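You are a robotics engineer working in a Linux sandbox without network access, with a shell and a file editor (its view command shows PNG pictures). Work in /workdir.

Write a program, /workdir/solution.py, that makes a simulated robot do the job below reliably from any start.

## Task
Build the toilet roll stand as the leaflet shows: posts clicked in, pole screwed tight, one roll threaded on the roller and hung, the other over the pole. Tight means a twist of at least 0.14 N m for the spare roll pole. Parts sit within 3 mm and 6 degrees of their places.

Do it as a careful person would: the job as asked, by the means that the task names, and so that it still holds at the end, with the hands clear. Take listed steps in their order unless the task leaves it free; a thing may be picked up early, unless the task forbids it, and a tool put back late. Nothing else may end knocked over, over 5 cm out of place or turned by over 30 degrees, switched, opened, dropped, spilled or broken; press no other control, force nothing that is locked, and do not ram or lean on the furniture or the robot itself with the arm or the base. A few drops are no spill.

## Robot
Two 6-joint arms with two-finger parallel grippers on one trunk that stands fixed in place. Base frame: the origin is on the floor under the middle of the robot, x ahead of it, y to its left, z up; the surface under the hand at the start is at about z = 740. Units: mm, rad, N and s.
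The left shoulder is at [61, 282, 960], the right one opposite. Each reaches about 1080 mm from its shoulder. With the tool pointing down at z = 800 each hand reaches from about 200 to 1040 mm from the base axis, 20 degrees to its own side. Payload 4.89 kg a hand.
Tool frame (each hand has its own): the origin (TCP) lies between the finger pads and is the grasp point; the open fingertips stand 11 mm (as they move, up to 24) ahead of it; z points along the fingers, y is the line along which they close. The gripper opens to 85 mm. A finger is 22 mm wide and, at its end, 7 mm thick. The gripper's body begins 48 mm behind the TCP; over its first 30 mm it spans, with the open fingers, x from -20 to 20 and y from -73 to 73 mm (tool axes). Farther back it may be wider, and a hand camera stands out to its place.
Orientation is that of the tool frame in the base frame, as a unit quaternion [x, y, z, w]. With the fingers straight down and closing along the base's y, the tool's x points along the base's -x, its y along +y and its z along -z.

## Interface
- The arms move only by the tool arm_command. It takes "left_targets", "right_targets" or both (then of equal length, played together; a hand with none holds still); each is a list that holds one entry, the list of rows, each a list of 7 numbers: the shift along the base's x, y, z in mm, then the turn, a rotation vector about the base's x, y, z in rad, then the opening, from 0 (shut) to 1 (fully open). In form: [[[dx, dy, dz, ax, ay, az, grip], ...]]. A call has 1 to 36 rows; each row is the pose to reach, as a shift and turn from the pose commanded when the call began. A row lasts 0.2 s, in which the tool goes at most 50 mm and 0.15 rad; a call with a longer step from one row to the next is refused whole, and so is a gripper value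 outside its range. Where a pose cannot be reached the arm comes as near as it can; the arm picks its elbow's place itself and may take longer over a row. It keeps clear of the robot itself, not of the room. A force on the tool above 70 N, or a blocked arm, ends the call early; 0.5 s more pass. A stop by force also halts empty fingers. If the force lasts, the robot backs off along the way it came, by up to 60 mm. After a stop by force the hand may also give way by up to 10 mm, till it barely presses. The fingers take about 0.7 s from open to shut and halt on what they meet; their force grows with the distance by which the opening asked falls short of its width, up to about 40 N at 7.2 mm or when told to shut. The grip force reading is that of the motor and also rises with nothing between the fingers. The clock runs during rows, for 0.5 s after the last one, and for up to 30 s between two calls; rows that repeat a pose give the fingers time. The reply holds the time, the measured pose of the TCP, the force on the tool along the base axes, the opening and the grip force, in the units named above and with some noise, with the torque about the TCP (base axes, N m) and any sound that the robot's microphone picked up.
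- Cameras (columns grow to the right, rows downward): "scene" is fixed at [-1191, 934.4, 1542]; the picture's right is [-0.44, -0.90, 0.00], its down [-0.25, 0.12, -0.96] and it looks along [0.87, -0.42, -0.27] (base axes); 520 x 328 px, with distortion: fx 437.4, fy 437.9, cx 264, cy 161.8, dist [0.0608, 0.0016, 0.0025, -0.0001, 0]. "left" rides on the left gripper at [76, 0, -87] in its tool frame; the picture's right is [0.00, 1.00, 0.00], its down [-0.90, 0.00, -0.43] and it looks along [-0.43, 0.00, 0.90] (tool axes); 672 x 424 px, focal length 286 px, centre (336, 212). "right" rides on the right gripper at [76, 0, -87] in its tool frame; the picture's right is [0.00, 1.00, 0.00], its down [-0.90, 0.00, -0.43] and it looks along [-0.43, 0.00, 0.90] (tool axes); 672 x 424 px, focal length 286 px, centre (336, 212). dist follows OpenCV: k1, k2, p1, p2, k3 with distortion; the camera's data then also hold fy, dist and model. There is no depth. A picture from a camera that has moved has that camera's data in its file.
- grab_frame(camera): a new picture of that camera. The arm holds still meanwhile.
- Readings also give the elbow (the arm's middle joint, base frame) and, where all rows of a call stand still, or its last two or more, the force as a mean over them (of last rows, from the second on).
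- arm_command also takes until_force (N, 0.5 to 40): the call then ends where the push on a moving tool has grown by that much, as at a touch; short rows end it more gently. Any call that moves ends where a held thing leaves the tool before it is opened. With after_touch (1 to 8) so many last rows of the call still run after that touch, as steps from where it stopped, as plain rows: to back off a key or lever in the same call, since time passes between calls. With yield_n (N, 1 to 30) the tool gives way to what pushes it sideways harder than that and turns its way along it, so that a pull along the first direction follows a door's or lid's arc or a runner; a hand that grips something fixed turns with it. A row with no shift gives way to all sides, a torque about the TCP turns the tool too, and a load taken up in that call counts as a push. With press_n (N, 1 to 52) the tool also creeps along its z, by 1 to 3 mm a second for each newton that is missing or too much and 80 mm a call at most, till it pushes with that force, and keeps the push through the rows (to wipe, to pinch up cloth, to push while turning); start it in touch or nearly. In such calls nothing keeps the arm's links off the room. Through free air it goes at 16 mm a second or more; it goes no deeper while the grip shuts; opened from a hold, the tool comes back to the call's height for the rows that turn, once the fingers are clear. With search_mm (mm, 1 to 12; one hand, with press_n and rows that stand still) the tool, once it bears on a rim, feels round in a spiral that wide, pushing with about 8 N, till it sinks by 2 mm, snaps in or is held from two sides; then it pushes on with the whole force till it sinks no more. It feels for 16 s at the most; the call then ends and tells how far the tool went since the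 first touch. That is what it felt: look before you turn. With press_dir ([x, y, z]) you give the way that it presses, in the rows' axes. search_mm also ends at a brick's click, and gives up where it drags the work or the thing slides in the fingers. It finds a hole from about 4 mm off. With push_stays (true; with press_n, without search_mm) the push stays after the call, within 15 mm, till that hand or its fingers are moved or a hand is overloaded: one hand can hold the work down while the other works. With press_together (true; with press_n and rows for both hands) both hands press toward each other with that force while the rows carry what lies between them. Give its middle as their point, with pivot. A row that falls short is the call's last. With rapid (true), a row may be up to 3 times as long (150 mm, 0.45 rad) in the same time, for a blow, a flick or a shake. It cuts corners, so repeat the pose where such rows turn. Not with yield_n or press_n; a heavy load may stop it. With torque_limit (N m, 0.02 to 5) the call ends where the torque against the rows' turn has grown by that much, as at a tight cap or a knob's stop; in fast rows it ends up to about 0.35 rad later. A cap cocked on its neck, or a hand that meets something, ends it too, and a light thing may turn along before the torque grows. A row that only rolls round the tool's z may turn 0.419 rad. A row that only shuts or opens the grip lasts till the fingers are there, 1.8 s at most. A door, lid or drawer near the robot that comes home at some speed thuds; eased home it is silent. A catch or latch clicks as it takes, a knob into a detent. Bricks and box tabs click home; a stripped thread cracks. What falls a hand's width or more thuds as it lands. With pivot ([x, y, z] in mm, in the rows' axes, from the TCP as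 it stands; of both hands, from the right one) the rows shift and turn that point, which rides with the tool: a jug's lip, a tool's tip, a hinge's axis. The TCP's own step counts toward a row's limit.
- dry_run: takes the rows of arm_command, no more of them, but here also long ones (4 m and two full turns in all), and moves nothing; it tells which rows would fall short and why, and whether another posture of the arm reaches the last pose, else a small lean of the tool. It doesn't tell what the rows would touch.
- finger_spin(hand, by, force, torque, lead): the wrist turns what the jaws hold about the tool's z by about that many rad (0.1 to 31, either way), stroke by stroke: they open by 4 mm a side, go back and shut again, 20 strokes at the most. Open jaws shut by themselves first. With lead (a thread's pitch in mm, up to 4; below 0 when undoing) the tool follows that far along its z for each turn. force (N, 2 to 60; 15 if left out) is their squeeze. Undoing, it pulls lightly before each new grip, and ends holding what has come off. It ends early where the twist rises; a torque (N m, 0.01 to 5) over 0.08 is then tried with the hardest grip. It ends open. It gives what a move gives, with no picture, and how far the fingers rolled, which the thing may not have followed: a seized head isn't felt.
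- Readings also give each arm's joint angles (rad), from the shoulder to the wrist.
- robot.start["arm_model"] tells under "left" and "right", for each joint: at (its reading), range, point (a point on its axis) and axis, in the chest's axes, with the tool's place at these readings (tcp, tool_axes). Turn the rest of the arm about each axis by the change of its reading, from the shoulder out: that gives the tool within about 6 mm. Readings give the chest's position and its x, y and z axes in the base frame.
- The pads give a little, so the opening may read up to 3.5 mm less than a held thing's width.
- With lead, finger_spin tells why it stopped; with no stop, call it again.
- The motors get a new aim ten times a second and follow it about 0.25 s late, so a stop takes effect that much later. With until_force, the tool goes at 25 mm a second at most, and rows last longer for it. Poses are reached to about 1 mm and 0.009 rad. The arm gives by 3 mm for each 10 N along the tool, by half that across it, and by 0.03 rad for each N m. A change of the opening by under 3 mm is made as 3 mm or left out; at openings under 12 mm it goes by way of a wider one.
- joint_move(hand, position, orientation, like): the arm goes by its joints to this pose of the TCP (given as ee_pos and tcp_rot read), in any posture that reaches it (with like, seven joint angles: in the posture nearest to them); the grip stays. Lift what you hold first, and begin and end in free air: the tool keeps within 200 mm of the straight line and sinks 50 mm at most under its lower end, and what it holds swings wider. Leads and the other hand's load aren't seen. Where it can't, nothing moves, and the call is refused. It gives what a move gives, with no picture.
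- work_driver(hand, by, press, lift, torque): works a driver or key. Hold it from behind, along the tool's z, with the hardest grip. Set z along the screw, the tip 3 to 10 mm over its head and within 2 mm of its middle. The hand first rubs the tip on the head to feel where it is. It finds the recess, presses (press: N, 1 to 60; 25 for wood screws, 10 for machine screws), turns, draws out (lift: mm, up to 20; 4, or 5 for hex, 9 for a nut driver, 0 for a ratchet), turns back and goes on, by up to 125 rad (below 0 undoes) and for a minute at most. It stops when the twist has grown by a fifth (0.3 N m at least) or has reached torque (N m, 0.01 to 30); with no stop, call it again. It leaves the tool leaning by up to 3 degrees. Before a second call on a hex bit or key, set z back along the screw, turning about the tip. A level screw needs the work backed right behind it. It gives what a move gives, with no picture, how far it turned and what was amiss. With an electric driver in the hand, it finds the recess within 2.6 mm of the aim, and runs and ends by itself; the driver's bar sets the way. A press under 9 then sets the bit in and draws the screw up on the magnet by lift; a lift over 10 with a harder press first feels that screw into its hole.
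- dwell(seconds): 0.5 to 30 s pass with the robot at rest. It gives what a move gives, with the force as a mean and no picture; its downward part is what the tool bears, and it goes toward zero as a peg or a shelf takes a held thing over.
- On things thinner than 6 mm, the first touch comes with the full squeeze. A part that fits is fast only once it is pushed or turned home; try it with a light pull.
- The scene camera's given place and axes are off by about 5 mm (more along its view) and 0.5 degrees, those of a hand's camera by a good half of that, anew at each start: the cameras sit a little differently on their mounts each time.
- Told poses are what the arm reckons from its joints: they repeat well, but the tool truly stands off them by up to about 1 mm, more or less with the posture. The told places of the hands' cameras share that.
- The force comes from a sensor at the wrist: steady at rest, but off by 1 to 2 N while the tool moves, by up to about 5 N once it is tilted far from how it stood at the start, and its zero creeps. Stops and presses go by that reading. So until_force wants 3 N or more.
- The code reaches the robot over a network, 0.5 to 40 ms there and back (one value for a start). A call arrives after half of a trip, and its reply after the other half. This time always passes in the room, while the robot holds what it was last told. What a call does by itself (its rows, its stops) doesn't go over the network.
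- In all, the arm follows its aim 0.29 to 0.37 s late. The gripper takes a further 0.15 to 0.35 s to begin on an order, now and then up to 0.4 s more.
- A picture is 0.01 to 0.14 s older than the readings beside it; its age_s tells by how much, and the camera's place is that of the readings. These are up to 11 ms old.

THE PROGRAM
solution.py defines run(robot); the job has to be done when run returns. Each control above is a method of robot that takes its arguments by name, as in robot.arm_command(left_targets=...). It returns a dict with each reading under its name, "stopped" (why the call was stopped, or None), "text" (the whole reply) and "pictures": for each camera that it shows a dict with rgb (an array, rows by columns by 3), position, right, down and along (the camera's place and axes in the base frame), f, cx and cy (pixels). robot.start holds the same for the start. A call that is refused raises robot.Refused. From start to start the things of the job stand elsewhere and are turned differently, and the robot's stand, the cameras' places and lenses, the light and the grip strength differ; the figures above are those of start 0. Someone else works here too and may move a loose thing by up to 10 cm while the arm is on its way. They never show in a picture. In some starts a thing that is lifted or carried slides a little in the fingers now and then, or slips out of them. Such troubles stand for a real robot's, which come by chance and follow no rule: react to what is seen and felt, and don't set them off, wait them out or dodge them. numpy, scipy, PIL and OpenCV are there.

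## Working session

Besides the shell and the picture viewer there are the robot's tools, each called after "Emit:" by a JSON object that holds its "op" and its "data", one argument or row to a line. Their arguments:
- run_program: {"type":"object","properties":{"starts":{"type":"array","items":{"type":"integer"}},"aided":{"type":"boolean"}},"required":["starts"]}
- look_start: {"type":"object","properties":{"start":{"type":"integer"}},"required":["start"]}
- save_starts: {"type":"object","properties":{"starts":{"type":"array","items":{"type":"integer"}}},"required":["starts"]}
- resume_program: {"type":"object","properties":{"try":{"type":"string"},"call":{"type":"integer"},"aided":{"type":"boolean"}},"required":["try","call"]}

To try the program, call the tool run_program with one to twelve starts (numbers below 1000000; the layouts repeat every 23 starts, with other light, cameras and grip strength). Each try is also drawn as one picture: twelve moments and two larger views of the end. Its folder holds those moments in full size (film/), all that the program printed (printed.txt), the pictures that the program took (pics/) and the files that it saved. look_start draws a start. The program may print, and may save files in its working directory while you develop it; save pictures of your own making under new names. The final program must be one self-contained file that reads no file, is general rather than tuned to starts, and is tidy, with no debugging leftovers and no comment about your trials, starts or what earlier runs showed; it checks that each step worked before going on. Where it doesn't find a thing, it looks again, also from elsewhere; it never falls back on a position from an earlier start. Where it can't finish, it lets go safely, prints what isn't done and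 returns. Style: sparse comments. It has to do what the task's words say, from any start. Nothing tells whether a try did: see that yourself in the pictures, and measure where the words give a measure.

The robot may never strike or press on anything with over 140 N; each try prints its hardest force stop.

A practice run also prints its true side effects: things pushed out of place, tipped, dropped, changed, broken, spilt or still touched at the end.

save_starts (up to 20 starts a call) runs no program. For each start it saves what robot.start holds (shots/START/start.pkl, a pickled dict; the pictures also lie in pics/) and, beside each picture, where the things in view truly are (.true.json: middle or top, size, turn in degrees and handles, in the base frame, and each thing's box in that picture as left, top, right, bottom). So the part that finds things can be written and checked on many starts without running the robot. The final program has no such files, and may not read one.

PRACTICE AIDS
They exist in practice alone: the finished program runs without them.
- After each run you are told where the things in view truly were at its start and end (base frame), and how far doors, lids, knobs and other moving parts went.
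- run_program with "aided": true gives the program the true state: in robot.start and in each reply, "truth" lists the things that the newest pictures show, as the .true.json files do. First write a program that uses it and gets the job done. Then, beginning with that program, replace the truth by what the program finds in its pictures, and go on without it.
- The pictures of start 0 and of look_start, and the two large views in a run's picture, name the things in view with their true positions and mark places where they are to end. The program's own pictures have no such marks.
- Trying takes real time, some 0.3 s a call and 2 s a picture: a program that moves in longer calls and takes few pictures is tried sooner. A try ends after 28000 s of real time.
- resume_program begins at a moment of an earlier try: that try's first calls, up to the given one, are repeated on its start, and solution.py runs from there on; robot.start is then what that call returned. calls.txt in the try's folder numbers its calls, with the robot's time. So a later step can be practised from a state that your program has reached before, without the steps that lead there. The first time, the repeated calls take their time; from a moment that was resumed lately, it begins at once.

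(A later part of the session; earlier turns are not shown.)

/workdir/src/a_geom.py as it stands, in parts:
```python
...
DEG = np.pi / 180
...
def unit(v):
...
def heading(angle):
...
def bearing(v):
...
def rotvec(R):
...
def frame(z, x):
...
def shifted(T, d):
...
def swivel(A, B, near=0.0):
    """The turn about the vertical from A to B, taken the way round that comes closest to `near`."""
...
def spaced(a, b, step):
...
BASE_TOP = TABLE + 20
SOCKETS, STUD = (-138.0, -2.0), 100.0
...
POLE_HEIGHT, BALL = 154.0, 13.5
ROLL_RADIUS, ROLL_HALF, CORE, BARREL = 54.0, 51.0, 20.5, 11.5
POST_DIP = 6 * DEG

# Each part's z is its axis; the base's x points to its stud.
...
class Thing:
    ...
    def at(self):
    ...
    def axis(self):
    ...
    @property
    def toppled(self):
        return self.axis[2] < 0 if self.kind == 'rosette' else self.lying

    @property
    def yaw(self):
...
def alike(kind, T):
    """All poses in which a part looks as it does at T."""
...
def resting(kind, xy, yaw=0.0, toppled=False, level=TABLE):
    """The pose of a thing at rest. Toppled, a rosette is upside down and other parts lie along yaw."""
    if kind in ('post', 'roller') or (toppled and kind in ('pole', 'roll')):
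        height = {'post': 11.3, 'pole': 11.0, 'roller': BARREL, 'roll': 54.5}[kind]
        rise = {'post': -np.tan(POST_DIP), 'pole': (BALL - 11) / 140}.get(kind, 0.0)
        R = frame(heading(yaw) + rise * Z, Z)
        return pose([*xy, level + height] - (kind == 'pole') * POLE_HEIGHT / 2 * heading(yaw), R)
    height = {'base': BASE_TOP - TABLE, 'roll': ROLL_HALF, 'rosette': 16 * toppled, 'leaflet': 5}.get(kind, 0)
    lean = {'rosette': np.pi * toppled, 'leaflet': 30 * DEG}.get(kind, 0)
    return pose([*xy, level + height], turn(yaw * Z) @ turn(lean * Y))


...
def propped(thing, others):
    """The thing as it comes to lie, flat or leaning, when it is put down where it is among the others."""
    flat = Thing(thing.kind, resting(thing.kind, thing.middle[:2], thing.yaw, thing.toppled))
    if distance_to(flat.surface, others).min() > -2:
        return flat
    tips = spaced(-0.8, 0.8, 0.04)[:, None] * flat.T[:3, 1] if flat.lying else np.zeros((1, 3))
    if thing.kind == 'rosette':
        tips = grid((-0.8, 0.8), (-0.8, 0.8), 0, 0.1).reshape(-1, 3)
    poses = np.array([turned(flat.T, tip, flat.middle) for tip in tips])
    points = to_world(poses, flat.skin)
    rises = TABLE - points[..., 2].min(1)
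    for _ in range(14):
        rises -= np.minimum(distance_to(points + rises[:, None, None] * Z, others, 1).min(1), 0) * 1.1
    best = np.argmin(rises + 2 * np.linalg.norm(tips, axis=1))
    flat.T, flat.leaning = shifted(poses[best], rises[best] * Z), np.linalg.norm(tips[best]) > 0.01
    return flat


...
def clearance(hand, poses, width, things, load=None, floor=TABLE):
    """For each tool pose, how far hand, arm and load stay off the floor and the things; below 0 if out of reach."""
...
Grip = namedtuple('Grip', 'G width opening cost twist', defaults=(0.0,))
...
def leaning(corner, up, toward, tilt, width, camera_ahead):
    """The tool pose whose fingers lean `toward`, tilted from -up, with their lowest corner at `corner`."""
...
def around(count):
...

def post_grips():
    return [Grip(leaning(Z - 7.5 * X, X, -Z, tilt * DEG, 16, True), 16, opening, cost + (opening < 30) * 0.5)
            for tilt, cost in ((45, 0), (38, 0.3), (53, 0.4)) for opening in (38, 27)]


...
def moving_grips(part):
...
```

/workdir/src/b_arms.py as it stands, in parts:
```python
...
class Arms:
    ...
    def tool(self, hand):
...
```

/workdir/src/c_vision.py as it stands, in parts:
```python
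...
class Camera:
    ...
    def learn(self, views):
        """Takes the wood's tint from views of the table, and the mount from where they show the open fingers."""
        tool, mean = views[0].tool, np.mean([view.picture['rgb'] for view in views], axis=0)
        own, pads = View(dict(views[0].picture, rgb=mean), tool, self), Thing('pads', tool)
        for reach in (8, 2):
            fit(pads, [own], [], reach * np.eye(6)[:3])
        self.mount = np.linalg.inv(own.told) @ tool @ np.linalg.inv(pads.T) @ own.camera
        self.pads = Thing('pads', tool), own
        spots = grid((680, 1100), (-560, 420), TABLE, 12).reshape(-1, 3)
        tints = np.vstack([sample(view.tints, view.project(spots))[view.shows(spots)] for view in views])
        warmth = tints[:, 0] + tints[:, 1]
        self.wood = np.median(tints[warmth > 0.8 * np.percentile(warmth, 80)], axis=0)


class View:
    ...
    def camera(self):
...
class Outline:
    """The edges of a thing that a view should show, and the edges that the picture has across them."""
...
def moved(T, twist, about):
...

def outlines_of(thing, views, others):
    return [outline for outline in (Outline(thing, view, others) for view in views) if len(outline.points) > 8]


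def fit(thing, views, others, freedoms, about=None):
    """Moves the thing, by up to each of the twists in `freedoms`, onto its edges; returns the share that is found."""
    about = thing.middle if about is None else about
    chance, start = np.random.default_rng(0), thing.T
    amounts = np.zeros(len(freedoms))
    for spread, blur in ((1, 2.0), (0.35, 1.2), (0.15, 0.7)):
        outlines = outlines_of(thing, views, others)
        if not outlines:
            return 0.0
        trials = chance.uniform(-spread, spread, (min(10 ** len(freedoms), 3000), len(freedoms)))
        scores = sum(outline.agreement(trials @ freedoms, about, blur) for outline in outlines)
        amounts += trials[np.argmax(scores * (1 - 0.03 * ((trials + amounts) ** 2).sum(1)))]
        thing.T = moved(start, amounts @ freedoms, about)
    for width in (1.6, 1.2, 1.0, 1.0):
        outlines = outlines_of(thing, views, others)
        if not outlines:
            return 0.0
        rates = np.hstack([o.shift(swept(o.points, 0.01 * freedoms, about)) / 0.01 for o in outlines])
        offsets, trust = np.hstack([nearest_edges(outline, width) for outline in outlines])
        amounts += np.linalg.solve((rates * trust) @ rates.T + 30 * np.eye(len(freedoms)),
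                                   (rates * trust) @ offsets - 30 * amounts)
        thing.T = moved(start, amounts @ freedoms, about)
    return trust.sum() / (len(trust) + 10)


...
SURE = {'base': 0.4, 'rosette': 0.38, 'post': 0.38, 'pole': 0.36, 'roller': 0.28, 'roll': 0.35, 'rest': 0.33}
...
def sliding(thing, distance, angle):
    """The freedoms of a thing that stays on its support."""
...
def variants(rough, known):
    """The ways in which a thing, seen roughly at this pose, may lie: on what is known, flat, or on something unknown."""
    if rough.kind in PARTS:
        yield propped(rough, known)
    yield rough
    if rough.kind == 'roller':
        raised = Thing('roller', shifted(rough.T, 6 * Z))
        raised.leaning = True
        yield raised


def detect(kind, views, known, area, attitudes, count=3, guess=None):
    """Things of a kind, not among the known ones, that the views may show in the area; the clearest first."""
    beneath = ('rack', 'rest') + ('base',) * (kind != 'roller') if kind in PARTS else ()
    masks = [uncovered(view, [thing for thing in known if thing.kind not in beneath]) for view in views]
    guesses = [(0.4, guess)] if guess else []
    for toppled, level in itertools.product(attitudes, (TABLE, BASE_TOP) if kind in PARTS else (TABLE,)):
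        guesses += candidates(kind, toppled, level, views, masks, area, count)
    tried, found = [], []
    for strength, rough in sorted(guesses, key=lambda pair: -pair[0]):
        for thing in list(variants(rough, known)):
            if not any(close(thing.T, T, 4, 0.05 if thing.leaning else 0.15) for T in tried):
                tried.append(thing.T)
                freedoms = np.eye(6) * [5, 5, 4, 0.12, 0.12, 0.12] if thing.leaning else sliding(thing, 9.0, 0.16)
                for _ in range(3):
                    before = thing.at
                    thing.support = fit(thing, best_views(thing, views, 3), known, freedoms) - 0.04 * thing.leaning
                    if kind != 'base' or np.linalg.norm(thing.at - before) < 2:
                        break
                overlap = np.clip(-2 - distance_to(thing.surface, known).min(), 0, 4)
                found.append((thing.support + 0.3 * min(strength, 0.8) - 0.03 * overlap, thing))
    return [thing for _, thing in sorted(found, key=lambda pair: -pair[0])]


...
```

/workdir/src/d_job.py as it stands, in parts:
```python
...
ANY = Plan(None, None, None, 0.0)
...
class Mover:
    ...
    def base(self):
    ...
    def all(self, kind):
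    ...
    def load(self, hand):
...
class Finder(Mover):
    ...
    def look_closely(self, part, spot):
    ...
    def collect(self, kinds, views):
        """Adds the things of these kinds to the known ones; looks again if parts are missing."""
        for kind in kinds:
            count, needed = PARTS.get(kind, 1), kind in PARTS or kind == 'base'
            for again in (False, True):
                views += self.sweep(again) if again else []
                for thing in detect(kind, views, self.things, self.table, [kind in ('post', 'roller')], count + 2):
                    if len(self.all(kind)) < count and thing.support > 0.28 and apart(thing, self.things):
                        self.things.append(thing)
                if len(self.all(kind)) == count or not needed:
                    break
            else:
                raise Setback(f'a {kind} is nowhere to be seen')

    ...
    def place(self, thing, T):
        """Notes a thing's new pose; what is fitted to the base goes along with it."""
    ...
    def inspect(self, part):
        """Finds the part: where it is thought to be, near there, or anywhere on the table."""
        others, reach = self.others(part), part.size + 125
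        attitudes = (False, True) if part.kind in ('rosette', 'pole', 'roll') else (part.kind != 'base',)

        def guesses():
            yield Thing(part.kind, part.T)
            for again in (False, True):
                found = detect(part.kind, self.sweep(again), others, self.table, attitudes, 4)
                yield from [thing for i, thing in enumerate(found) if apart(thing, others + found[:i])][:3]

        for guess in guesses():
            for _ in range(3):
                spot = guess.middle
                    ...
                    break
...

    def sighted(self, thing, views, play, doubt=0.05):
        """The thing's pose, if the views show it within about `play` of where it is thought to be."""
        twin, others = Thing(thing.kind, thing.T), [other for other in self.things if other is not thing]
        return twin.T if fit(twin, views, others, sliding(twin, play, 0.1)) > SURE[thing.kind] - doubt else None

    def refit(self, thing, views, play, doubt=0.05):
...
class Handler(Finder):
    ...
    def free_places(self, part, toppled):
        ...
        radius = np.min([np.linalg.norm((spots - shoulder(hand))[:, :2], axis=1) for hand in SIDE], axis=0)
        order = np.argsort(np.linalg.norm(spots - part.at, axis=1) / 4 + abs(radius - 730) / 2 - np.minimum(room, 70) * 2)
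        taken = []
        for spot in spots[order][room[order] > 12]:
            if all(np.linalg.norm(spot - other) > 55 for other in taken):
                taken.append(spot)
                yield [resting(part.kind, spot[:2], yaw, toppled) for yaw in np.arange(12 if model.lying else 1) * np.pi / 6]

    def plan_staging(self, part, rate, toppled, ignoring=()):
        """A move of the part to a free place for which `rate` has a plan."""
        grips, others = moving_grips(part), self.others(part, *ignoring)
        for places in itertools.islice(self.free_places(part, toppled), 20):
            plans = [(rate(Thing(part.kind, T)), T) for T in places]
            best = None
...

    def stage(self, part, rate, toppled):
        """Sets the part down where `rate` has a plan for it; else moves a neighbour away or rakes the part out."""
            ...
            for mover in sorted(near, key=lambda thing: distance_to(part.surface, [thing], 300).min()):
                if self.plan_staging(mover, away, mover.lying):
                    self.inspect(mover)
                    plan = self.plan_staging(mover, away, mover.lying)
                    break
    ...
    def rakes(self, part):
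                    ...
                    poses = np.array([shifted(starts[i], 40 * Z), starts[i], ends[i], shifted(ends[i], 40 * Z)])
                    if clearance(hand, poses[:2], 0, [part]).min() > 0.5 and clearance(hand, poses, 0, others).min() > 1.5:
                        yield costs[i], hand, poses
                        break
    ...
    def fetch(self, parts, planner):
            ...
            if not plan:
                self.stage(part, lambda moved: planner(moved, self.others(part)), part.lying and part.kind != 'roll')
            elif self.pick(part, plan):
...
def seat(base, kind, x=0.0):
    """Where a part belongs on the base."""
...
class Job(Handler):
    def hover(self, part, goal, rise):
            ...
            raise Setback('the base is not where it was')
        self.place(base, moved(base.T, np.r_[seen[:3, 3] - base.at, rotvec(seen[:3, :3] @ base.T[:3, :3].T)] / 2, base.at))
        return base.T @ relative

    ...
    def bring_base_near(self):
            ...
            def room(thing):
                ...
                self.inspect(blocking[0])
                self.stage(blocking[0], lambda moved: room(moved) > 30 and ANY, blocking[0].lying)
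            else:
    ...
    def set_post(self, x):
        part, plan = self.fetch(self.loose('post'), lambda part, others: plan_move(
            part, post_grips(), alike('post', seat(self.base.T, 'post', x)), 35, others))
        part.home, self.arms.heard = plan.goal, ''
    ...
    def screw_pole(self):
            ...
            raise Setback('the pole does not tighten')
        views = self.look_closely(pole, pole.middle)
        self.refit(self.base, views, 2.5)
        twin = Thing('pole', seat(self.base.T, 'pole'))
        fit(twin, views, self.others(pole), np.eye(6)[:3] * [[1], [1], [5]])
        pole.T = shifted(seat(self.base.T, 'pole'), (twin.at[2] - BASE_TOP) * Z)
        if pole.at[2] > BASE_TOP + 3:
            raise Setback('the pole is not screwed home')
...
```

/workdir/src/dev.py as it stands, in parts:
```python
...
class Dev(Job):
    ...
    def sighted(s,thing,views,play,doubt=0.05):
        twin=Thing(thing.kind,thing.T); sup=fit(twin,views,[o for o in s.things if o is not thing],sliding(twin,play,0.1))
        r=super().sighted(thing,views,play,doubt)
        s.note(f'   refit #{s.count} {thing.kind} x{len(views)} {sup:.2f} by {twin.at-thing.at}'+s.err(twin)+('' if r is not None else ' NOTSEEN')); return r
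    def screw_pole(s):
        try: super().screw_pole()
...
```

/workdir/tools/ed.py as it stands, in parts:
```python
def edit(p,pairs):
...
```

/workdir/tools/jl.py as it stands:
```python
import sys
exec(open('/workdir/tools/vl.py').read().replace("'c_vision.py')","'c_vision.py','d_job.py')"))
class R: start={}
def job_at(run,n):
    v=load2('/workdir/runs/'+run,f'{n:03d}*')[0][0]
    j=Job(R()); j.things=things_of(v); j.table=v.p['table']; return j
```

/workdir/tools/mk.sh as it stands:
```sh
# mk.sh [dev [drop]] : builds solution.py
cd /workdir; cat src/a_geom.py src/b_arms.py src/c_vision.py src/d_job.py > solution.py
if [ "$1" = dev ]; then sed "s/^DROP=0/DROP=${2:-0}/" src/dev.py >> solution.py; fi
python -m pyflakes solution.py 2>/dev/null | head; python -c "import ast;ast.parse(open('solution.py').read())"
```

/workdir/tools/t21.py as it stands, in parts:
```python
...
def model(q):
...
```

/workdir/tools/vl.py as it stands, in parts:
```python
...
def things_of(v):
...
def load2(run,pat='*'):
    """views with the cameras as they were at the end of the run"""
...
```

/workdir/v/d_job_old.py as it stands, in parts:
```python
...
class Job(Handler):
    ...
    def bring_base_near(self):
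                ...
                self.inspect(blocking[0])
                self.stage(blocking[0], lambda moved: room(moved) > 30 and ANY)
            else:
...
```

```bash
cd /workdir && cat tools/ed.py && cp -r src src_bak6 && cat > /tmp/e1.py <<'EOF'
exec(open('/workdir/tools/ed.py').read())
edit('/workdir/src/a_geom.py',[
("""POST_DIP = 6 * DEG
""",""),
("""    def toppled(self):
        return self.axis[2] < 0 if self.kind == 'rosette' else self.lying
""","""    def toppled(self):
        return {'rosette': self.axis[2] < 0, 'post': abs(self.T[2, 1]) > 0.7}.get(self.kind, self.lying)
"""),
('''    """The pose of a thing at rest. Toppled, a rosette is upside down and other parts lie along yaw."""
    if kind in ('post', 'roller') or (toppled and kind in ('pole', 'roll')):
        height = {'post': 11.3, 'pole': 11.0, 'roller': BARREL, 'roll': 54.5}[kind]
        rise = {'post': -np.tan(POST_DIP), 'pole': (BALL - 11) / 140}.get(kind, 0.0)
        R = frame(heading(yaw) + rise * Z, Z)
''','''    """The pose of a thing at rest. Toppled, a rosette is upside down, a post is on one prong, and others lie."""
    if kind in ('post', 'roller') or (toppled and kind in ('pole', 'roll')):
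        height, rise = {'post': (13.2, -0.05) if toppled else (11.3, -0.105), 'pole': (11.0, 0.018),
                        'roller': (BARREL, 0), 'roll': (54.5, 0)}[kind]
        R = frame(heading(yaw) + rise * Z, heading(yaw - np.pi / 2) if toppled and kind == 'post' else Z)
'''),
("""    tips = spaced(-0.8, 0.8, 0.04)[:, None] * flat.T[:3, 1] if flat.lying else np.zeros((1, 3))
""","""    tips = spaced(-0.8, 0.8, 0.04)[:, None] * np.cross(Z, flat.axis) if flat.lying else np.zeros((1, 3))
"""),
("""def post_grips():
    return [Grip(leaning(Z - 7.5 * X, X, -Z, tilt * DEG, 16, True), 16, opening, cost + (opening < 30) * 0.5)
""","""def post_grips(toppled=False):
    up = Y if toppled else X
    return [Grip(leaning(Z - 7.5 * up, up, -Z, tilt * DEG, 16, True), 16, opening, cost + (opening < 30) * 0.5)
"""),
])
edit('/workdir/src/d_job.py',[
("detect(kind, views, self.things, self.table, [kind in ('post', 'roller')], count + 2)","detect(kind, views, self.things, self.table, [False], count + 2)"),
("""        attitudes = (False, True) if part.kind in ('rosette', 'pole', 'roll') else (part.kind != 'base',)
""","""        may_topple = part.handled if part.kind == 'post' else part.kind in ('rosette', 'pole', 'roll')
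        attitudes = (False, True)[:1 + may_topple]
"""),
("""    def plan_staging(self, part, rate, toppled, ignoring=()):
        \"\"\"A move of the part to a free place for which `rate` has a plan.\"\"\"
        grips, others = moving_grips(part), self.others(part, *ignoring)
""","""    def plan_staging(self, part, rate, toppled=None, ignoring=()):
        \"\"\"A move of the part to a free place for which `rate` has a plan.\"\"\"
        grips, others = moving_grips(part), self.others(part, *ignoring)
        toppled = part.toppled and part.kind != 'rosette' if toppled is None else toppled
"""),
("def stage(self, part, rate, toppled):","def stage(self, part, rate, toppled=None):"),
("if self.plan_staging(mover, away, mover.lying):","if self.plan_staging(mover, away):"),
("plan = self.plan_staging(mover, away, mover.lying)","plan = self.plan_staging(mover, away)"),
("self.stage(part, lambda moved: planner(moved, self.others(part)), part.lying and part.kind != 'roll')","self.stage(part, lambda moved: planner(moved, self.others(part)), False if part.kind == 'roll' else None)"),
("lambda moved: room(moved) > 30 and ANY, blocking[0].lying)","lambda moved: room(moved) > 30 and ANY)"),
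("part, post_grips(), alike('post', seat(self.base.T, 'post', x)), 35, others))","part, post_grips(part.toppled), alike('post', seat(self.base.T, 'post', x)), 35, others))"),
])
EOF
python /tmp/e1.py; grep -n POST_DIP -r src tools | head
cat > tools/t30.py <<'EOF'
# detect with both post attitudes on inspect pairs
exec(open('/workdir/tools/vl.py').read())
import re
def go(run,ns,verbose=True):
    vs=[load2('/workdir/runs/'+run,f'{n:03d}*')[0][0] for n in ns]; v=vs[-1]
    th=things_of(v); part=th[v.p['part']]; others=[t for t in th if t is not part]
    spot=part.middle; reach=part.size+125; area=[(spot[k]-reach,spot[k]+reach) for k in (0,1)]
    t0=time.time(); found=detect('post',vs,others,area,(False,True),2,Thing('post',part.T))
    tr=[t for t in v.p['truth'] if t['name']=='cradle post']; f=found[0]
    t=min(tr,key=lambda t:np.linalg.norm(f.middle-t['centre']))
    alt=next((g for g in found if g.toppled!=f.toppled),None)
    print(run,ns,'top',f.toppled,'lean',f.leaning,f'{f.support:.2f} alt {alt.support if alt else 0:.2f}','err',f.middle-t['centre'],'tilt',t['tilt'],f'{time.time()-t0:.1f}s',flush=True)
if __name__=='__main__':
    for a in sys.argv[1:]:
        run,n=a.split(':'); go(run,[int(n)-1,int(n)])
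EOF
export OMP_NUM_THREADS=1; python tools/t30.py 031_start94:37 031_start94:229 031_start94:231 031_start94:234 031_start94:238 031_start91:39 031_start91:41 031_start91:43 031_start94:241 031_start94:246 031_start94:26 031_start94:31
```

```text
def edit(p,pairs):
    s=open('/workdir/'+p).read()
    for a,b in pairs:
        assert s.count(a)==1,(p,s.count(a),a)
        s=s.replace(a,b)
    open('/workdir/'+p,'w').write(s)
src/a_geom.py:225:POST_DIP = 6 * DEG
src/a_geom.py:301:        rise = {'post': -np.tan(POST_DIP), 'pole': (BALL - 11) / 140}.get(kind, 0.0)
031_start94 [36, 37] top True lean True 0.29 alt 0.18 err [ 0.04 -2.29 -1.16] tilt 77 2.7s
031_start94 [228, 229] top True lean True 0.34 alt 0.00 err [-0.56 -0.81 -0.71] tilt 77 2.6s
031_start94 [230, 231] top True lean False 0.40 alt 0.00 err [-1.66 -0.64 -3.85] tilt 77 2.3s
031_start94 [233, 234] top True lean False 0.43 alt 0.00 err [-0.07 -1.74 -1.7 ] tilt 93 1.9s
031_start94 [237, 238] top True lean False 0.41 alt 0.00 err [-0.37 -1.2  -1.7 ] tilt 93 1.7s
031_start91 [38, 39] top True lean False 0.54 alt 0.00 err [ 2.79 -1.36 -1.7 ] tilt 93 2.0s
031_start91 [40, 41] top True lean False 0.47 alt 0.00 err [ 2.24 -0.01 -1.7 ] tilt 93 2.1s
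031_start91 [42, 43] top True lean False 0.61 alt 0.15 err [0.13 0.96 0.3 ] tilt 96 1.9s
031_start94 [240, 241] top True lean False 0.57 alt 0.00 err [ 0.5  -0.99 -0.7 ] tilt 96 1.8s
031_start94 [245, 246] top True lean False 0.59 alt 0.00 err [-0.3  -0.54 -0.7 ] tilt 96 1.7s
031_start94 [25, 26] top True lean False 0.59 alt 0.00 err [-0.65 -1.08  0.3 ] tilt 96 1.8s
031_start94 [30, 31] top True lean False 0.61 alt 0.00 err [ 1.83 -0.79  0.3 ] tilt 96 1.7sTraceback (most recent call last):
  File "/tmp/e1.py", line 2, in <module>
    edit('/workdir/src/a_geom.py',[
    ~~~~^^^^^^^^^^^^^^^^^^^^^^^^^^^
    ("""POST_DIP = 6 * DEG
    ^^^^^^^^^^^^^^^^^^^^^^
    ...<25 lines>...
    """),
    ^^^^^
    ])
    ^^
  File "<string>", line 2, in edit
FileNotFoundError: [Errno 2] No such file or directory: '/workdir//workdir/src/a_geom.py'
```

```bash
cd /workdir && sed -i "s#edit('/workdir/src/#edit('src/#" /tmp/e1.py && python /tmp/e1.py; grep -n POST_DIP -r src | head; export OMP_NUM_THREADS=1; python tools/t30.py 031_start94:37 031_start94:229 031_start94:231 031_start94:234 031_start94:238 031_start91:39 031_start91:41 031_start91:43 031_start94:241 031_start94:246 031_start94:26 031_start94:31
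```

```text
031_start94 [36, 37] top True lean True 0.50 alt 0.28 err [ 0.4  -1.64 -0.45] tilt 77 3.8s
031_start94 [228, 229] top True lean True 0.61 alt 0.34 err [ 1.24 -0.7   0.43] tilt 77 3.6s
031_start94 [230, 231] top True lean True 0.63 alt 0.40 err [ 1.47 -0.82  0.75] tilt 77 3.6s
031_start94 [233, 234] top True lean False 0.63 alt 0.43 err [-0.54 -2.05  0.2 ] tilt 93 2.6s
031_start94 [237, 238] top True lean False 0.61 alt 0.41 err [-1.08 -1.38  0.2 ] tilt 93 2.4s
031_start91 [38, 39] top True lean False 0.62 alt 0.54 err [-0.25 -0.12  0.2 ] tilt 93 3.0s
031_start91 [40, 41] top True lean False 0.63 alt 0.47 err [-0.65  0.66  0.2 ] tilt 93 2.9s
031_start91 [42, 43] top False lean False 0.61 alt 0.45 err [0.12 0.96 0.3 ] tilt 96 2.7s
031_start94 [240, 241] top False lean False 0.57 alt 0.37 err [ 0.49 -0.99 -0.7 ] tilt 96 2.7s
031_start94 [245, 246] top False lean False 0.58 alt 0.41 err [-0.3  -0.55 -0.7 ] tilt 96 2.5s
031_start94 [25, 26] top False lean False 0.58 alt 0.43 err [-0.67 -1.04  0.3 ] tilt 96 2.5s
031_start94 [30, 31] top False lean False 0.61 alt 0.44 err [ 1.83 -0.8   0.3 ] tilt 96 2.5s
```

```bash
cd /workdir && cat > /tmp/e2.py <<'EOF'
exec(open('/workdir/tools/ed.py').read())
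edit('src/c_vision.py',[
('''def outlines_of(thing, views, others):
    return [outline for outline in (Outline(thing, view, others) for view in views) if len(outline.points) > 8]


def fit(thing, views, others, freedoms, about=None):
    """Moves the thing, by up to each of the twists in `freedoms`, onto its edges; returns the share that is found."""
    about = thing.middle if about is None else about
    chance, start = np.random.default_rng(0), thing.T
    amounts = np.zeros(len(freedoms))
    for spread, blur in ((1, 2.0), (0.35, 1.2), (0.15, 0.7)):
        outlines = outlines_of(thing, views, others)
''','''def outlines_of(group, views, others):
    outlines = [Outline(thing, view, [other for other in group + others if other is not thing])
                for thing, view in itertools.product(group, views)]
    return [outline for outline in outlines if len(outline.points) > 8]


def fit(group, views, others, freedoms):
    """Moves a rigid group, by up to each of the twists in `freedoms`, onto its edges; returns the share found."""
    about, starts = group[0].middle, [thing.T for thing in group]
    chance, amounts = np.random.default_rng(0), np.zeros(len(freedoms))

    def settle():
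        for thing, start in zip(group, starts):
            thing.T = moved(start, amounts @ freedoms, about)

    for spread, blur in ((1, 2.0), (0.35, 1.2), (0.15, 0.7)):
        outlines = outlines_of(group, views, others)
'''),
("""((trials + amounts) ** 2).sum(1)))]
        thing.T = moved(start, amounts @ freedoms, about)
    for width in (1.6, 1.2, 1.0, 1.0):
        outlines = outlines_of(thing, views, others)
""","""((trials + amounts) ** 2).sum(1)))]
        settle()
    for width in (1.6, 1.2, 1.0, 1.0):
        outlines = outlines_of(group, views, others)
"""),
("""offsets - 30 * amounts)
        thing.T = moved(start, amounts @ freedoms, about)
""","""offsets - 30 * amounts)
        settle()
"""),
("fit(pads, [own], []","fit([pads], [own], []"),
("thing.support = fit(thing, best_views","thing.support = fit([thing], best_views"),
])
edit('src/d_job.py',[
("return twin.T if fit(twin, views","return twin.T if fit([twin], views"),
("fit(twin, views, self.others(pole)","fit([twin], views, self.others(pole)"),
])
edit('src/dev.py',[("sup=fit(twin,views","sup=fit([twin],views")])
EOF
grep -n "fit(" src/*.py | grep -v refit | cut -c1-150; python /tmp/e2.py
cat > tools/t31.py <<'EOF'
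# centring accuracy: base alone against base with posts and pole
exec(open('/workdir/tools/jl.py').read())
import re
rows=[]
for run in sorted(glob.glob('/workdir/runs/0[23]*_start*'))[int(sys.argv[1])::2]:
    try: L=open(run+'/log.txt').read().split('\n')
    except: continue
    ns=[int(m.group(1)) for a,b in zip(L,L[1:]) for m in [re.search(r'refit #(\d+) base x3',a)] if m and 'roll x3' in b]
    for n in ns:
        try: vs=[load2(run,f'{k:03d}*')[0][0] for k in (n-2,n-1,n)]
        except Exception as e: continue
        v=vs[-1]; th=things_of(v); base=[t for t in th if t.kind=='base'][0]
        tr=sum([x.p['truth'] for x in vs],[])
        def true(name,near):
            c=[np.array(t['centre'],float) for t in tr if t['name']==name]; c=min(c,key=lambda c:np.linalg.norm(c-near),default=None)
            return c if c is not None and np.linalg.norm(c-near)<12 else None
        look=v.camera[:3,3]+270*v.camera[:3,:3]@unit(np.linalg.inv(v.camera[:3,:3])@(v.tool[:3,:3]@np.array([-0.25,0,0.97])))
        roll=min([t for t in th if t.kind=='roll'],key=lambda t:np.linalg.norm(t.at-look)); kind='hung' if roll.lying else 'spare'
        rt=true('fresh toilet roll',roll.at)
        if kind=='spare': st=true('spare roll pole',seat(base.T,'pole')[:3,3]+77*Z)
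        else:
            ps=[true('cradle post',seat(base.T,'post',x)[:3,3]) for x in SOCKETS]; st=None if any(p is None for p in ps) else np.mean(ps,0)
        if rt is None or st is None: continue
        tw=Thing('roll',roll.T); fit([tw],vs,[t for t in th if t is not roll],sliding(tw,9,0.1))
        out=[]
        for mode in range(4):
            b=Thing('base',base.T); riders=[]
            if mode in(1,2,3):
                riders=[Thing('post',seat(base.T,'post',x)) for x in SOCKETS]+[Thing('pole',seat(base.T,'pole'))]
            rest=[t for t in th if t.kind not in ('base',)+(('post','pole') if riders else ())]
            if mode==2:
                fit(riders,vs,rest+[b],np.eye(6)[[0,1]]*2.5); B=shifted(base.T,riders[2].at-seat(base.T,'pole')[:3,3])
            elif mode==3:
                g=riders[2:] if kind=='spare' else riders[:2]; a=g[0].at.copy()
                fit(g,vs,rest+[b]+[r for r in riders if r not in g],np.eye(6)[[0,1]]*2.5); B=shifted(base.T,g[0].at-a)
            else: fit([b]+riders,vs,rest,sliding(b,2.5,0.1)); B=b.T
            e=((seat(B,kind)[:3,3]-tw.at)-(st-rt))*[1,1,0]; out.append((e@base.T[:3,:3])[:2])
        e=((seat(base.T,kind)[:3,3]-tw.at)-(st-rt))*[1,1,0]; out.append((e@base.T[:3,:3])[:2])
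        rows.append((run[-11:],n,kind,np.array(out)))
pickle.dump(rows,open(f'/tmp/rows{sys.argv[1]}.pk','wb'))
EOF
export OMP_NUM_THREADS=1; (python tools/t31.py 0 & python tools/t31.py 1; wait); python - <<'EOF'
import pickle,numpy as np
np.set_printoptions(precision=2,suppress=True)
R=pickle.load(open('/tmp/rows0.pk','rb'))+pickle.load(open('/tmp/rows1.pk','rb'))
for k in('hung','spare'):
    A=np.array([r[3] for r in R if r[2]==k]); print(k,len(A))
    for m,n in enumerate(['base','group','riders','near riders','prior']):
        d=np.linalg.norm(A[:,m],axis=1); print(' ',n,'mean',A[:,m].mean(0),'sd',A[:,m].std(0),'p90 %.2f max %.2f'%(np.percentile(d,90),d.max()))
EOF
```

```text
src/c_vision.py:16:            fit(pads, [own], [], reach * np.eye(6)[:3])
src/c_vision.py:180:def fit(thing, views, others, freedoms, about=None):
src/c_vision.py:357:                    thing.support = fit(thing, best_views(thing, views, 3), known, freedoms) - 0.04 * thing.leaning
src/d_job.py:209:        return twin.T if fit(twin, views, others, sliding(twin, play, 0.1)) > SURE[thing.kind] - doubt else None
src/d_job.py:666:        fit(twin, views, self.others(pole), np.eye(6)[:3] * [[1], [1], [5]])
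src/dev.py:34:        twin=Thing(thing.kind,thing.T); sup=fit(twin,views,[o for o in s.things if o is not thing],sliding(twin,play,0.1))
hung 84
  base mean [0.17 0.08] sd [0.54 0.65] p90 1.28 max 1.78
  group mean [0.11 0.09] sd [0.51 0.59] p90 1.25 max 1.75
  riders mean [0.06 0.1 ] sd [0.51 0.6 ] p90 1.20 max 1.96
  near riders mean [-0.    0.18] sd [0.5  0.64] p90 1.25 max 2.05
  prior mean [-0.04  0.14] sd [0.75 0.8 ] p90 1.75 max 2.68
spare 53
  base mean [-0.32  0.05] sd [0.67 0.66] p90 1.53 max 1.97
  group mean [-0.26 -0.02] sd [0.62 0.64] p90 1.45 max 1.87
  riders mean [-0.18  0.01] sd [0.61 0.85] p90 1.42 max 4.41
  near riders mean [-0.07 -0.  ] sd [0.65 0.91] p90 1.43 max 4.59
  prior mean [-0.2   0.08] sd [0.92 1.19] p90 1.57 max 7.58
```

```bash
cd /workdir && python - <<'EOF'
import glob,re,numpy as np
np.set_printoptions(precision=2,suppress=True,linewidth=170)
V=lambda s:np.array(list(map(float,s.split())))
over={'hung':[],'spare':[]}; ends=[]; cnt=[]
for f in sorted(glob.glob('runs/0[23]*_start*/log.txt')):
    L=open(f).read().split('\n'); c=0
    for i,l in enumerate(L):
        m=re.search(r'NUDGE \[(.*?)\]',l)
        if m:
            miss=V(m.group(1)); c+=1
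            n=next((x for x in L[i+1:i+5] if 'roll x3' in x),None)
            if n:
                by=V(re.search(r'by \[(.*?)\]',n).group(1)); u=miss/np.linalg.norm(miss)
                over['hung' if 'tilt 90' in n else 'spare'].append((np.linalg.norm(miss),by@u,np.cross(u,by)[2]))
        if 'END' in l:
            d=re.findall(r'(\w+) ([\d.]+|\?)',l.split('END')[1]); 
            if '?' not in l: ends.append([float(x[1]) for x in d]); cnt.append(c)
for k,a in over.items():
    a=np.array(a); print(k,len(a),'over mean %.2f sd %.2f'%(a[:,1].mean(),a[:,1].std()),'side sd %.2f'%a[:,2].std()); 
    for lo,hi in((0,2),(2,4),(4,99)): s=a[(a[:,0]>=lo)&(a[:,0]<hi)]; print('  ',lo,hi,len(s),s[:,1].round(1))
E=np.array(ends); print(len(E)); print('mean',E.mean(0)); print('max',E.max(0)); print(np.sort(E[:,-1])[-8:],np.sort(E[:,-2])[-8:],np.sort(E[:,-3])[-8:]); print(np.bincount(cnt))
EOF
```

```text
hung 35 over mean -0.72 sd 1.14 side sd 0.40
   0 2 2 [-0.4 -0.5]
   2 4 3 [-0.2 -3.6 -0.4]
   4 99 30 [ 0.3 -0.8  0.2 -1.7  0.3 -0.9 -0.5  0.7  0.9 -0.4 -0.8  0.   0.7 -0.3 -0.7 -0.7  0.3 -4.  -0.6 -0.5 -1.8 -1.1 -1.1 -0.2 -1.3 -4.  -0.4 -0.7  0.1 -1.2]
spare 31 over mean -0.43 sd 1.69 side sd 0.45
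   0 2 4 [-0.2 -0.2  1.6 -1.1]
   2 4 5 [-1.1 -0.1 -0.3  0.4 -1.5]
   4 99 22 [-3.4  0.  -0.1  0.2 -0.5 -2.   5.6 -0.2  0.3 -0.1 -1.3 -1.5  0.4 -4.8 -3.1 -0.3  0.9  0.5 -0.6 -0.6  0.  -0.7]
29
mean [0.74 0.97 0.5  0.38 0.58 1.66 1.23 1.03]
max [2.  2.2 1.1 1.  1.1 2.6 2.9 5.4]
[1.2 1.2 1.4 1.6 1.7 2.1 2.7 5.4] [1.6 1.9 2.2 2.2 2.3 2.4 2.4 2.9] [2.  2.  2.1 2.2 2.2 2.5 2.6 2.6]
[ 0  1 16  9  3]
```

```bash
cd /workdir && grep -H "END" runs/0[23]*/log.txt | grep "spare 5.4\|hung 2.[2-9]\|spare 2\." | cut -c1-150; f=$(grep -l "spare 5.4" runs/0[23]*/log.txt); tail -22 $f | cut -c1-170;  f=$(grep -l "hung 2.9" runs/0[23]*/log.txt); grep -n "NUDGE\|x3.*tilt 90\|base x3" $f | cut -c1-170
```

```text
runs/021_start61/log.txt:1066.0 END ros 1.5 ros 0.1 post 0.2/-0 post 0.1/-0 pole 0.8 rlr 1.1 hung 2.4 spare 2.1
runs/021_start62/log.txt: 845.7 END ros 0.9 ros 1.0 post 0.1/1 post 0.3/-0 pole 0.6 rlr 1.9 hung 2.2 spare 0.8
runs/023_start69/log.txt: 879.2 END ros 0.1 ros 0.1 post 0.1/0 post 0.1/1 pole 0.4 rlr 1.9 hung 2.3 spare 0.6
runs/025_start77/log.txt: 861.3 END ros 1.4 ros 1.4 post 0.4/0 post 0.0/-1 pole 0.4 rlr 2.6 hung 2.9 spare 0.4
runs/025_start81/log.txt:1488.8 END ros 1.3 ros 1.1 post 0.6/-0 post 0.3/-0 pole 1.1 rlr 0.9 hung 1.3 spare 5.4
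runs/026_start77/log.txt: 782.3 END ros 1.4 ros 1.4 post 0.4/0 post 0.0/-1 pole 0.4 rlr 2.6 hung 2.9 spare ?
runs/027_start77/log.txt: 756.8 END ros 1.3 ros 1.4 post 0.3/0 post 0.0/-1 pole 0.5 rlr 2.6 hung 2.8 spare ?
runs/031_start89/log.txt: 955.8 END ros 0.8 ros 0.6 post 0.8/-0 post 1.0/-0 pole 0.8 rlr 1.9 hung 2.4 spare 0.6
runs/031_start92/log.txt:1030.0 END ros 0.2 ros 1.1 post 0.2/-1 post 0.1/1 pole 0.8 rlr 1.3 hung 2.2 spare 1.2
runs/031_start95/log.txt: 946.9 END ros 0.9 ros 0.9 post 0.8/-2 post 0.9/-1 pole 0.8 rlr 1.7 hung 0.3 spare 2.7
1389.2 PICK roll [ 894.5 -144.4  811. ] right tilt 22/22 tw 0 -> [ 893.7 -150.5  880. ]
1395.9    refit #165 roll x1 0.55 by [0.3 0.  0. ] err [-0.2 -1.4  0. ] yaw -107.0 tilt 0
1395.9    refit #165 roll x3 0.57 by [0.2 0.  0. ] err [-0.3 -1.4  0. ] yaw -107.0 tilt 0
1400.0 SETBACK the fingers missed the roll
1410.0 inspect #167 roll [ 894.4 -144.2  811. ] ax 1.00 lean False moved 20.0 err [-0.6 -1.2  0. ] yaw -107.0 tilt 0
1418.3 inspect #169 roll [ 725.9 -121.9  841. ] ax 0.00 lean False moved 46.5 err [-0.1 -0.9 -0. ] yaw -99.0 tilt 90
1429.2 inspect #171 roll [ 894.5 -144.3  811. ] ax 1.00 lean False moved 0.1 err [-0.5 -1.3  0. ] yaw -107.0 tilt 0
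1429.2 PICK roll [ 894.5 -144.3  811. ] right tilt 22/22 tw 0 -> [ 893.7 -150.5  880. ]
1436.2    refit #172 roll x1 0.55 by [ 0.2 -0.1  0. ] err [-0.3 -1.4  0. ] yaw -107.0 tilt 0
1436.2    refit #172 roll x3 0.58 by [ 0.1 -0.1  0. ] err [-0.4 -1.3  0. ] yaw -107.0 tilt 0
1440.8 SETBACK the fingers missed the roll
1450.2 inspect #174 roll [ 894.4 -144.3  811. ] ax 1.00 lean False moved 20.0 err [-0.6 -1.3  0. ] yaw -107.0 tilt 0
1458.6 inspect #176 roll [ 725.9 -121.8  840.9] ax 0.00 lean False moved 46.4 err [-0.1 -0.8 -0.1] yaw -99.0 tilt 90
1469.6 inspect #178 roll [ 894.4 -144.4  811. ] ax 1.00 lean False moved 0.1 err [-0.6 -1.4  0. ] yaw -107.0 tilt 0
1469.6 PICK roll [ 894.4 -144.4  811. ] right tilt 22/22 tw 0 -> [ 893.7 -150.5  880. ]
1476.4    refit #179 roll x1 0.56 by [ 0.4 -0.2  0. ] err [-0.2 -1.5  0. ] yaw -107.0 tilt 0
1476.4    refit #179 roll x3 0.57 by [ 0.2 -0.1  0. ] err [-0.4 -1.4  0. ] yaw -107.0 tilt 0
1481.1 SETBACK the fingers missed the roll
1481.1 == clear_hands
1484.1 == <lambda>
1485.0 == <lambda>
1488.8 END ros 1.3 ros 1.1 post 0.6/-0 post 0.3/-0 pole 1.1 rlr 0.9 hung 1.3 spare 5.4
runs/025_start77/log.txt:91: 707.6    refit #64 base x3 0.69 by [ 0.8 -0.5  0. ] err [ 2. -1.  1.] yaw -90.0 tilt 0
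runs/025_start77/log.txt:92: 707.6    refit #64 roll x3 0.43 by [-1.4  1.1  0. ] err [0.7 0.1 0. ] yaw 0.0 tilt 90
runs/025_start77/log.txt:93: 707.6 NUDGE [ -0.  -10.2   0. ]
runs/025_start77/log.txt:94: 742.5    refit #67 base x3 0.65 by [-0.8  0.3  0. ] err [ 1.3 -0.7  1. ] yaw -90.0 tilt 0
runs/025_start77/log.txt:95: 742.5    refit #67 roll x3 0.46 by [ 0.1 -0.9  0. ] err [ 0.  -0.6  0. ] yaw 0.0 tilt 90
runs/025_start77/log.txt:105: 806.5    refit #76 base x3 0.58 by [0.3 0.1 0. ] err [ 1.2 -0.6  1. ] yaw -90.0 tilt 0
runs/025_start77/log.txt:107: 806.5 NUDGE [7.2 5.5 0. ]
runs/025_start77/log.txt:108: 841.7    refit #79 base x3 0.72 by [0.6 0.  0. ] err [ 1.8 -0.6  1. ] yaw -90.0 tilt 0
runs/025_start77/log.txt:111: 855.8    refit #82 base x3 0.64 by [-0.5  0.   0. ] err [ 1.3 -0.5  1. ] yaw -90.0 tilt 0
runs/025_start77/log.txt:112: 855.8    refit #82 roll x3 0.46 by [0.1 0.  0. ] err [ 0.1 -0.3  0. ] yaw 0.0 tilt 90
runs/026_start77/log.txt:2: 707.6    refit #3 base x3 0.64 by [ 1.2 -0.4  0. ] err [ 2.4 -0.9  1. ] yaw -90.0 tilt 0
runs/026_start77/log.txt:3: 707.6    refit #3 roll x3 0.41 by [-1.1  0.7  0. ] err [ 1.4 -0.2  0. ] yaw 0.0 tilt 90
runs/026_start77/log.txt:4: 707.6 NUDGE [ -0.  -11.9   0. ]
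runs/026_start77/log.txt:5: 740.0    refit #6 base x3 0.64 by [-0.9  0.6  0. ] err [ 1.5 -0.3  1. ] yaw -90.0 tilt 0
runs/026_start77/log.txt:6: 740.0    refit #6 roll x3 0.46 by [-0.2 -0.7  0. ] err [ 0.6 -0.3  0. ] yaw 0.0 tilt 90
runs/026_start77/log.txt:7: 740.0 NUDGE [ 0.   2.9 -0. ]
runs/026_start77/log.txt:8: 776.8    refit #9 base x3 0.63 by [-0.4 -0.2  0. ] err [ 1.1 -0.5  1. ] yaw -90.0 tilt 0
runs/026_start77/log.txt:9: 776.8    refit #9 roll x3 0.45 by [ 0.1 -0.2  0. ] err [-0.   0.2  0. ] yaw 0.0 tilt 90
```

```bash
cd /workdir && cat > /tmp/e3.py <<'EOF'
exec(open('/workdir/tools/ed.py').read())
edit('src/d_job.py',[
("""        twin, others = Thing(thing.kind, thing.T), [other for other in self.things if other is not thing]
        return twin.T if fit([twin], views, others, sliding(twin, play, 0.1)) > SURE[thing.kind] - doubt else None
""","""        riders = self.all('post') + self.all('pole') if thing.kind == 'base' else []
        group = [thing] + [part for part in riders if part.fitted]
        twins, others = [Thing(part.kind, part.T) for part in group], [t for t in self.things if t not in group]
        return twins[0].T if fit(twins, views, others, sliding(thing, play, 0.1)) > SURE[thing.kind] - doubt else None
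"""),
("""        views = self.look_closely(pole, pole.middle)
        self.refit(self.base, views, 2.5)
        twin = Thing('pole', seat(self.base.T, 'pole'))
        fit([twin], views, self.others(pole), np.eye(6)[:3] * [[1], [1], [5]])
        pole.T = shifted(seat(self.base.T, 'pole'), (twin.at[2] - BASE_TOP) * Z)
""","""        views, pole.T = self.look_closely(pole, pole.middle), seat(self.base.T, 'pole')
        self.refit(self.base, views, 2.5)
        twin = Thing('pole', pole.T)
        fit([twin], views, self.others(pole), np.eye(6)[:3] * [[1], [1], [5]])
        pole.T = shifted(pole.T, (twin.at[2] - BASE_TOP) * Z)
"""),
("""        order = np.argsort(np.linalg.norm(spots - part.at, axis=1) / 4 + abs(radius - 730) / 2 - np.minimum(room, 70) * 2)
        taken = []
""","""        costs = np.linalg.norm(spots - part.at, axis=1) / 4 + abs(radius - 730) / 2 - np.minimum(room, 70) * 2
        order, taken = np.argsort(costs), []
"""),
("""                yield [resting(part.kind, spot[:2], yaw, toppled) for yaw in np.arange(12 if model.lying else 1) * np.pi / 6]
""","""                yield [resting(part.kind, spot[:2], bearing(way), toppled) for way in around(12 if model.lying else 1)]
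"""),
("""                    if clearance(hand, poses[:2], 0, [part]).min() > 0.5 and clearance(hand, poses, 0, others).min() > 1.5:
""","""                    if (clearance(hand, poses[:2], 0, [part]).min() > 0.5
                            and clearance(hand, poses, 0, others).min() > 1.5):
"""),
("""        self.place(base, moved(base.T, np.r_[seen[:3, 3] - base.at, rotvec(seen[:3, :3] @ base.T[:3, :3].T)] / 2, base.at))
""","""        twist = np.r_[seen[:3, 3] - base.at, swivel(base.T, seen) * Z]
        self.place(base, moved(base.T, twist / 2, base.at))
"""),
])
edit('src/c_vision.py',[
('''    """The ways in which a thing, seen roughly at this pose, may lie: on what is known, flat, or on something unknown."""''',
 '''    """How a thing, seen roughly at this pose, may lie: on what is known, flat, or on something unknown."""'''),
])
edit('src/dev.py',[
("""        r=super().sighted(thing,views,play,doubt)
""","""        r=super().sighted(thing,views,play,doubt)
        if r is not None: twin.T=r
""")])
EOF
python /tmp/e3.py; awk 'length>120 {print FILENAME": "FNR}' src/[a-d]_*.py; cat tools/dryall.sh; cat tools/dry.py | head -90
```

```text
src/d_job.py: 384
cd /workdir; (timeout 550 python3 tools/dry.py 0 1 2 3 4 5 6 7 8 9 10 11 > /tmp/o1 2>&1 &  timeout 550 python3 tools/dry.py 12 13 14 15 16 17 18 19 20 21 22 > /tmp/o2 2>&1; wait); cat /tmp/o1 /tmp/o2
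"""Planner test without the simulator."""
import sys, json, time, pickle, numpy as np
src=''.join(open('/workdir/src/'+f).read() for f in ('a_geom.py','b_arms.py','c_vision.py','d_job.py'))
exec(compile(src,'sol','exec'))
np.set_printoptions(precision=1,suppress=True,linewidth=150)
KIND={'stand base':'base','post rosette':'rosette','cradle post':'post','spare roll pole':'pole','stand roller':'roller','fresh toilet roll':'roll'}
def layout(k):
    th={}
    for c in ['scene','left','right']:
        for t in json.load(open(f'/workdir/shots/{k}/pics/000_{c}.true.json'))['things']: th[(t['name'],tuple(t['centre']))]=t
    return list(th.values())
def from_truth(t):
    kind=KIND[t['name']]; c=t['centre']; yaw=t['yaw']*DEG
    if kind=='base': return Thing(kind,pose([c[0],c[1],BASE_TOP],turn(yaw*Z)))
    if kind=='pole': return Thing(kind,pose([c[0],c[1],c[2]-77]))
    T=resting(kind,c[:2],yaw,kind in('post','roller'))
    if kind=='roller' and c[2]>752: T[2,3]=c[2]
    return Thing(kind,T)
def fixtures(things):
    p=[t for t in things if t.kind=='pole'][0].at; cy=p[1]-260; dx=p[0]-880
    return [Thing('rack',pose([p[0],p[1]+60,TABLE],turn(np.pi/2*Z))),Thing('rest',pose([655+dx,cy-280,TABLE],turn(np.pi/2*Z))),Thing('leaflet',resting('leaflet',(1070+dx,cy)))],((570+dx,1200+dx),(cy-650,cy+650))
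class Fake:
    class Refused(Exception): pass
    def __init__(s,k):
        s.start=pickle.load(open(f'/workdir/shots/{k}/start.pkl','rb')); s.r={k:v for k,v in s.start.items() if k!='pictures'}; s.r['stopped']=None; s.calls=0; s.rows=0; s.want=0; s.touch=False
    def arm_command(s,**kw):
        h='left' if 'left_targets' in kw else 'right'; rows=np.array(kw[h+'_targets'][0]); s.calls+=1; s.rows+=len(rows)
        assert 1<=len(rows)<=36
        d=np.diff(np.vstack([np.zeros(7),rows]),axis=0); assert np.linalg.norm(d[:,:3],axis=1).max()<=50 and np.linalg.norm(d[:,3:6],axis=1).max()<=0.15, d
        r=dict(s.r); r[h+'_ee_pos']=np.array(r[h+'_ee_pos'])+rows[-1,:3]
        r[h+'_tcp_rot']=(Rotation.from_rotvec(rows[-1,3:6])*Rotation.from_quat(r[h+'_tcp_rot'])).as_quat()
        r[h+'_grip_width']=max(rows[-1,6]*85,s.want if rows[-1,6]==0 else 0); r['text']='heard: snap' if 'press_n' in kw else ''; r['stopped']='touch' if s.touch and kw.get('until_force') else None; s.r=r; return r
    def finger_spin(s,**kw): return dict(s.r,text='rose to the torque')
def fit(*a): return 1
class Dry(Job):
    def report(s,t): s.log.append(f'SETBACK {t}')
    def survey(s):
        s.things=[from_truth(t) for t in s.lay]; f,s.table=fixtures(s.things); s.things+=f
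    def look(s,hand): return None
    def inspect(s,part):
        if part.kind in PARTS and part.lying: part.T=pose(part.at,frame(part.axis,Z))
        s.look_closely(part,part.middle)
    def confirm(s,part,hand): return True
    def sighted(s,t,*a): return t.T
    def lower(s,part,goal,*a,**k):
        super().lower(part,goal,*a,**k); return 0
    def pick(s,part,plan):
        s.arms.robot.want=plan.grip.width; t=grip_pose(part.T,plan.grip); p=plan.goal@plan.grip.G
        s.log.append(f"{part.kind}:{plan.hand[0]}{np.degrees(np.arccos(min(1,-t[2,2]))):.0f}/{np.degrees(np.arccos(min(1,-p[2,2]))):.0f}"+(f"tw{plan.grip.twist/DEG:.0f}" if plan.grip.twist else '')+f"({plan.cost:.1f})")
        return super().pick(part,plan)
    def put_down(s,part,goal): s.log[-1]+='>'+str(goal[:2,3].round()); super().put_down(part,goal)
    def drag_base(s,way,d):
        s.log.append(f'DRAG {d} {way}'); s.arms.robot.want=18; super().drag_base(way,d)
    def click_post(s,x): s.arms.robot.want=0; s.arms.robot.touch=True; super().click_post(x); s.arms.robot.touch=False
    def move(s,hand,goal,*a,**k):
        if s.hold and goal[2,3]>985: s.log.append(f'HIGH-{next(iter(s.hold.parts)).kind}{goal[:3,3].round()}')
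        return super().move(hand,goal,*a,**k)
    def nudge(s,roll,miss): s.arms.robot.want=0; super().nudge(roll,miss)
    def centre(s,kind,*a):
        roll = min(s.all('roll'), key=lambda roll: np.linalg.norm(roll.at - seat(s.base.T, kind)[:3, 3]))
        if kind=='spare':
            bad=0
            for w in around(6):
                roll.T=shifted(seat(s.base.T,'spare'),6*w)
                try: super().centre(kind)
                except Setback as e: bad+=1
            if bad: s.log.append(f'NUDGEFAIL{bad}')
        else: super().centre(kind)
if __name__=='__main__':
  for k in (list(map(int,sys.argv[1:])) or range(23)):
    t0=time.time(); r=Fake(k); j=Dry(r); j.lay=layout(k); j.log=[]
    j.build(); res=''
    print(k,f'{time.time()-t0:.0f}s',' '.join(l for l in j.log if '>' in l or not ':' in l),flush=True)
```

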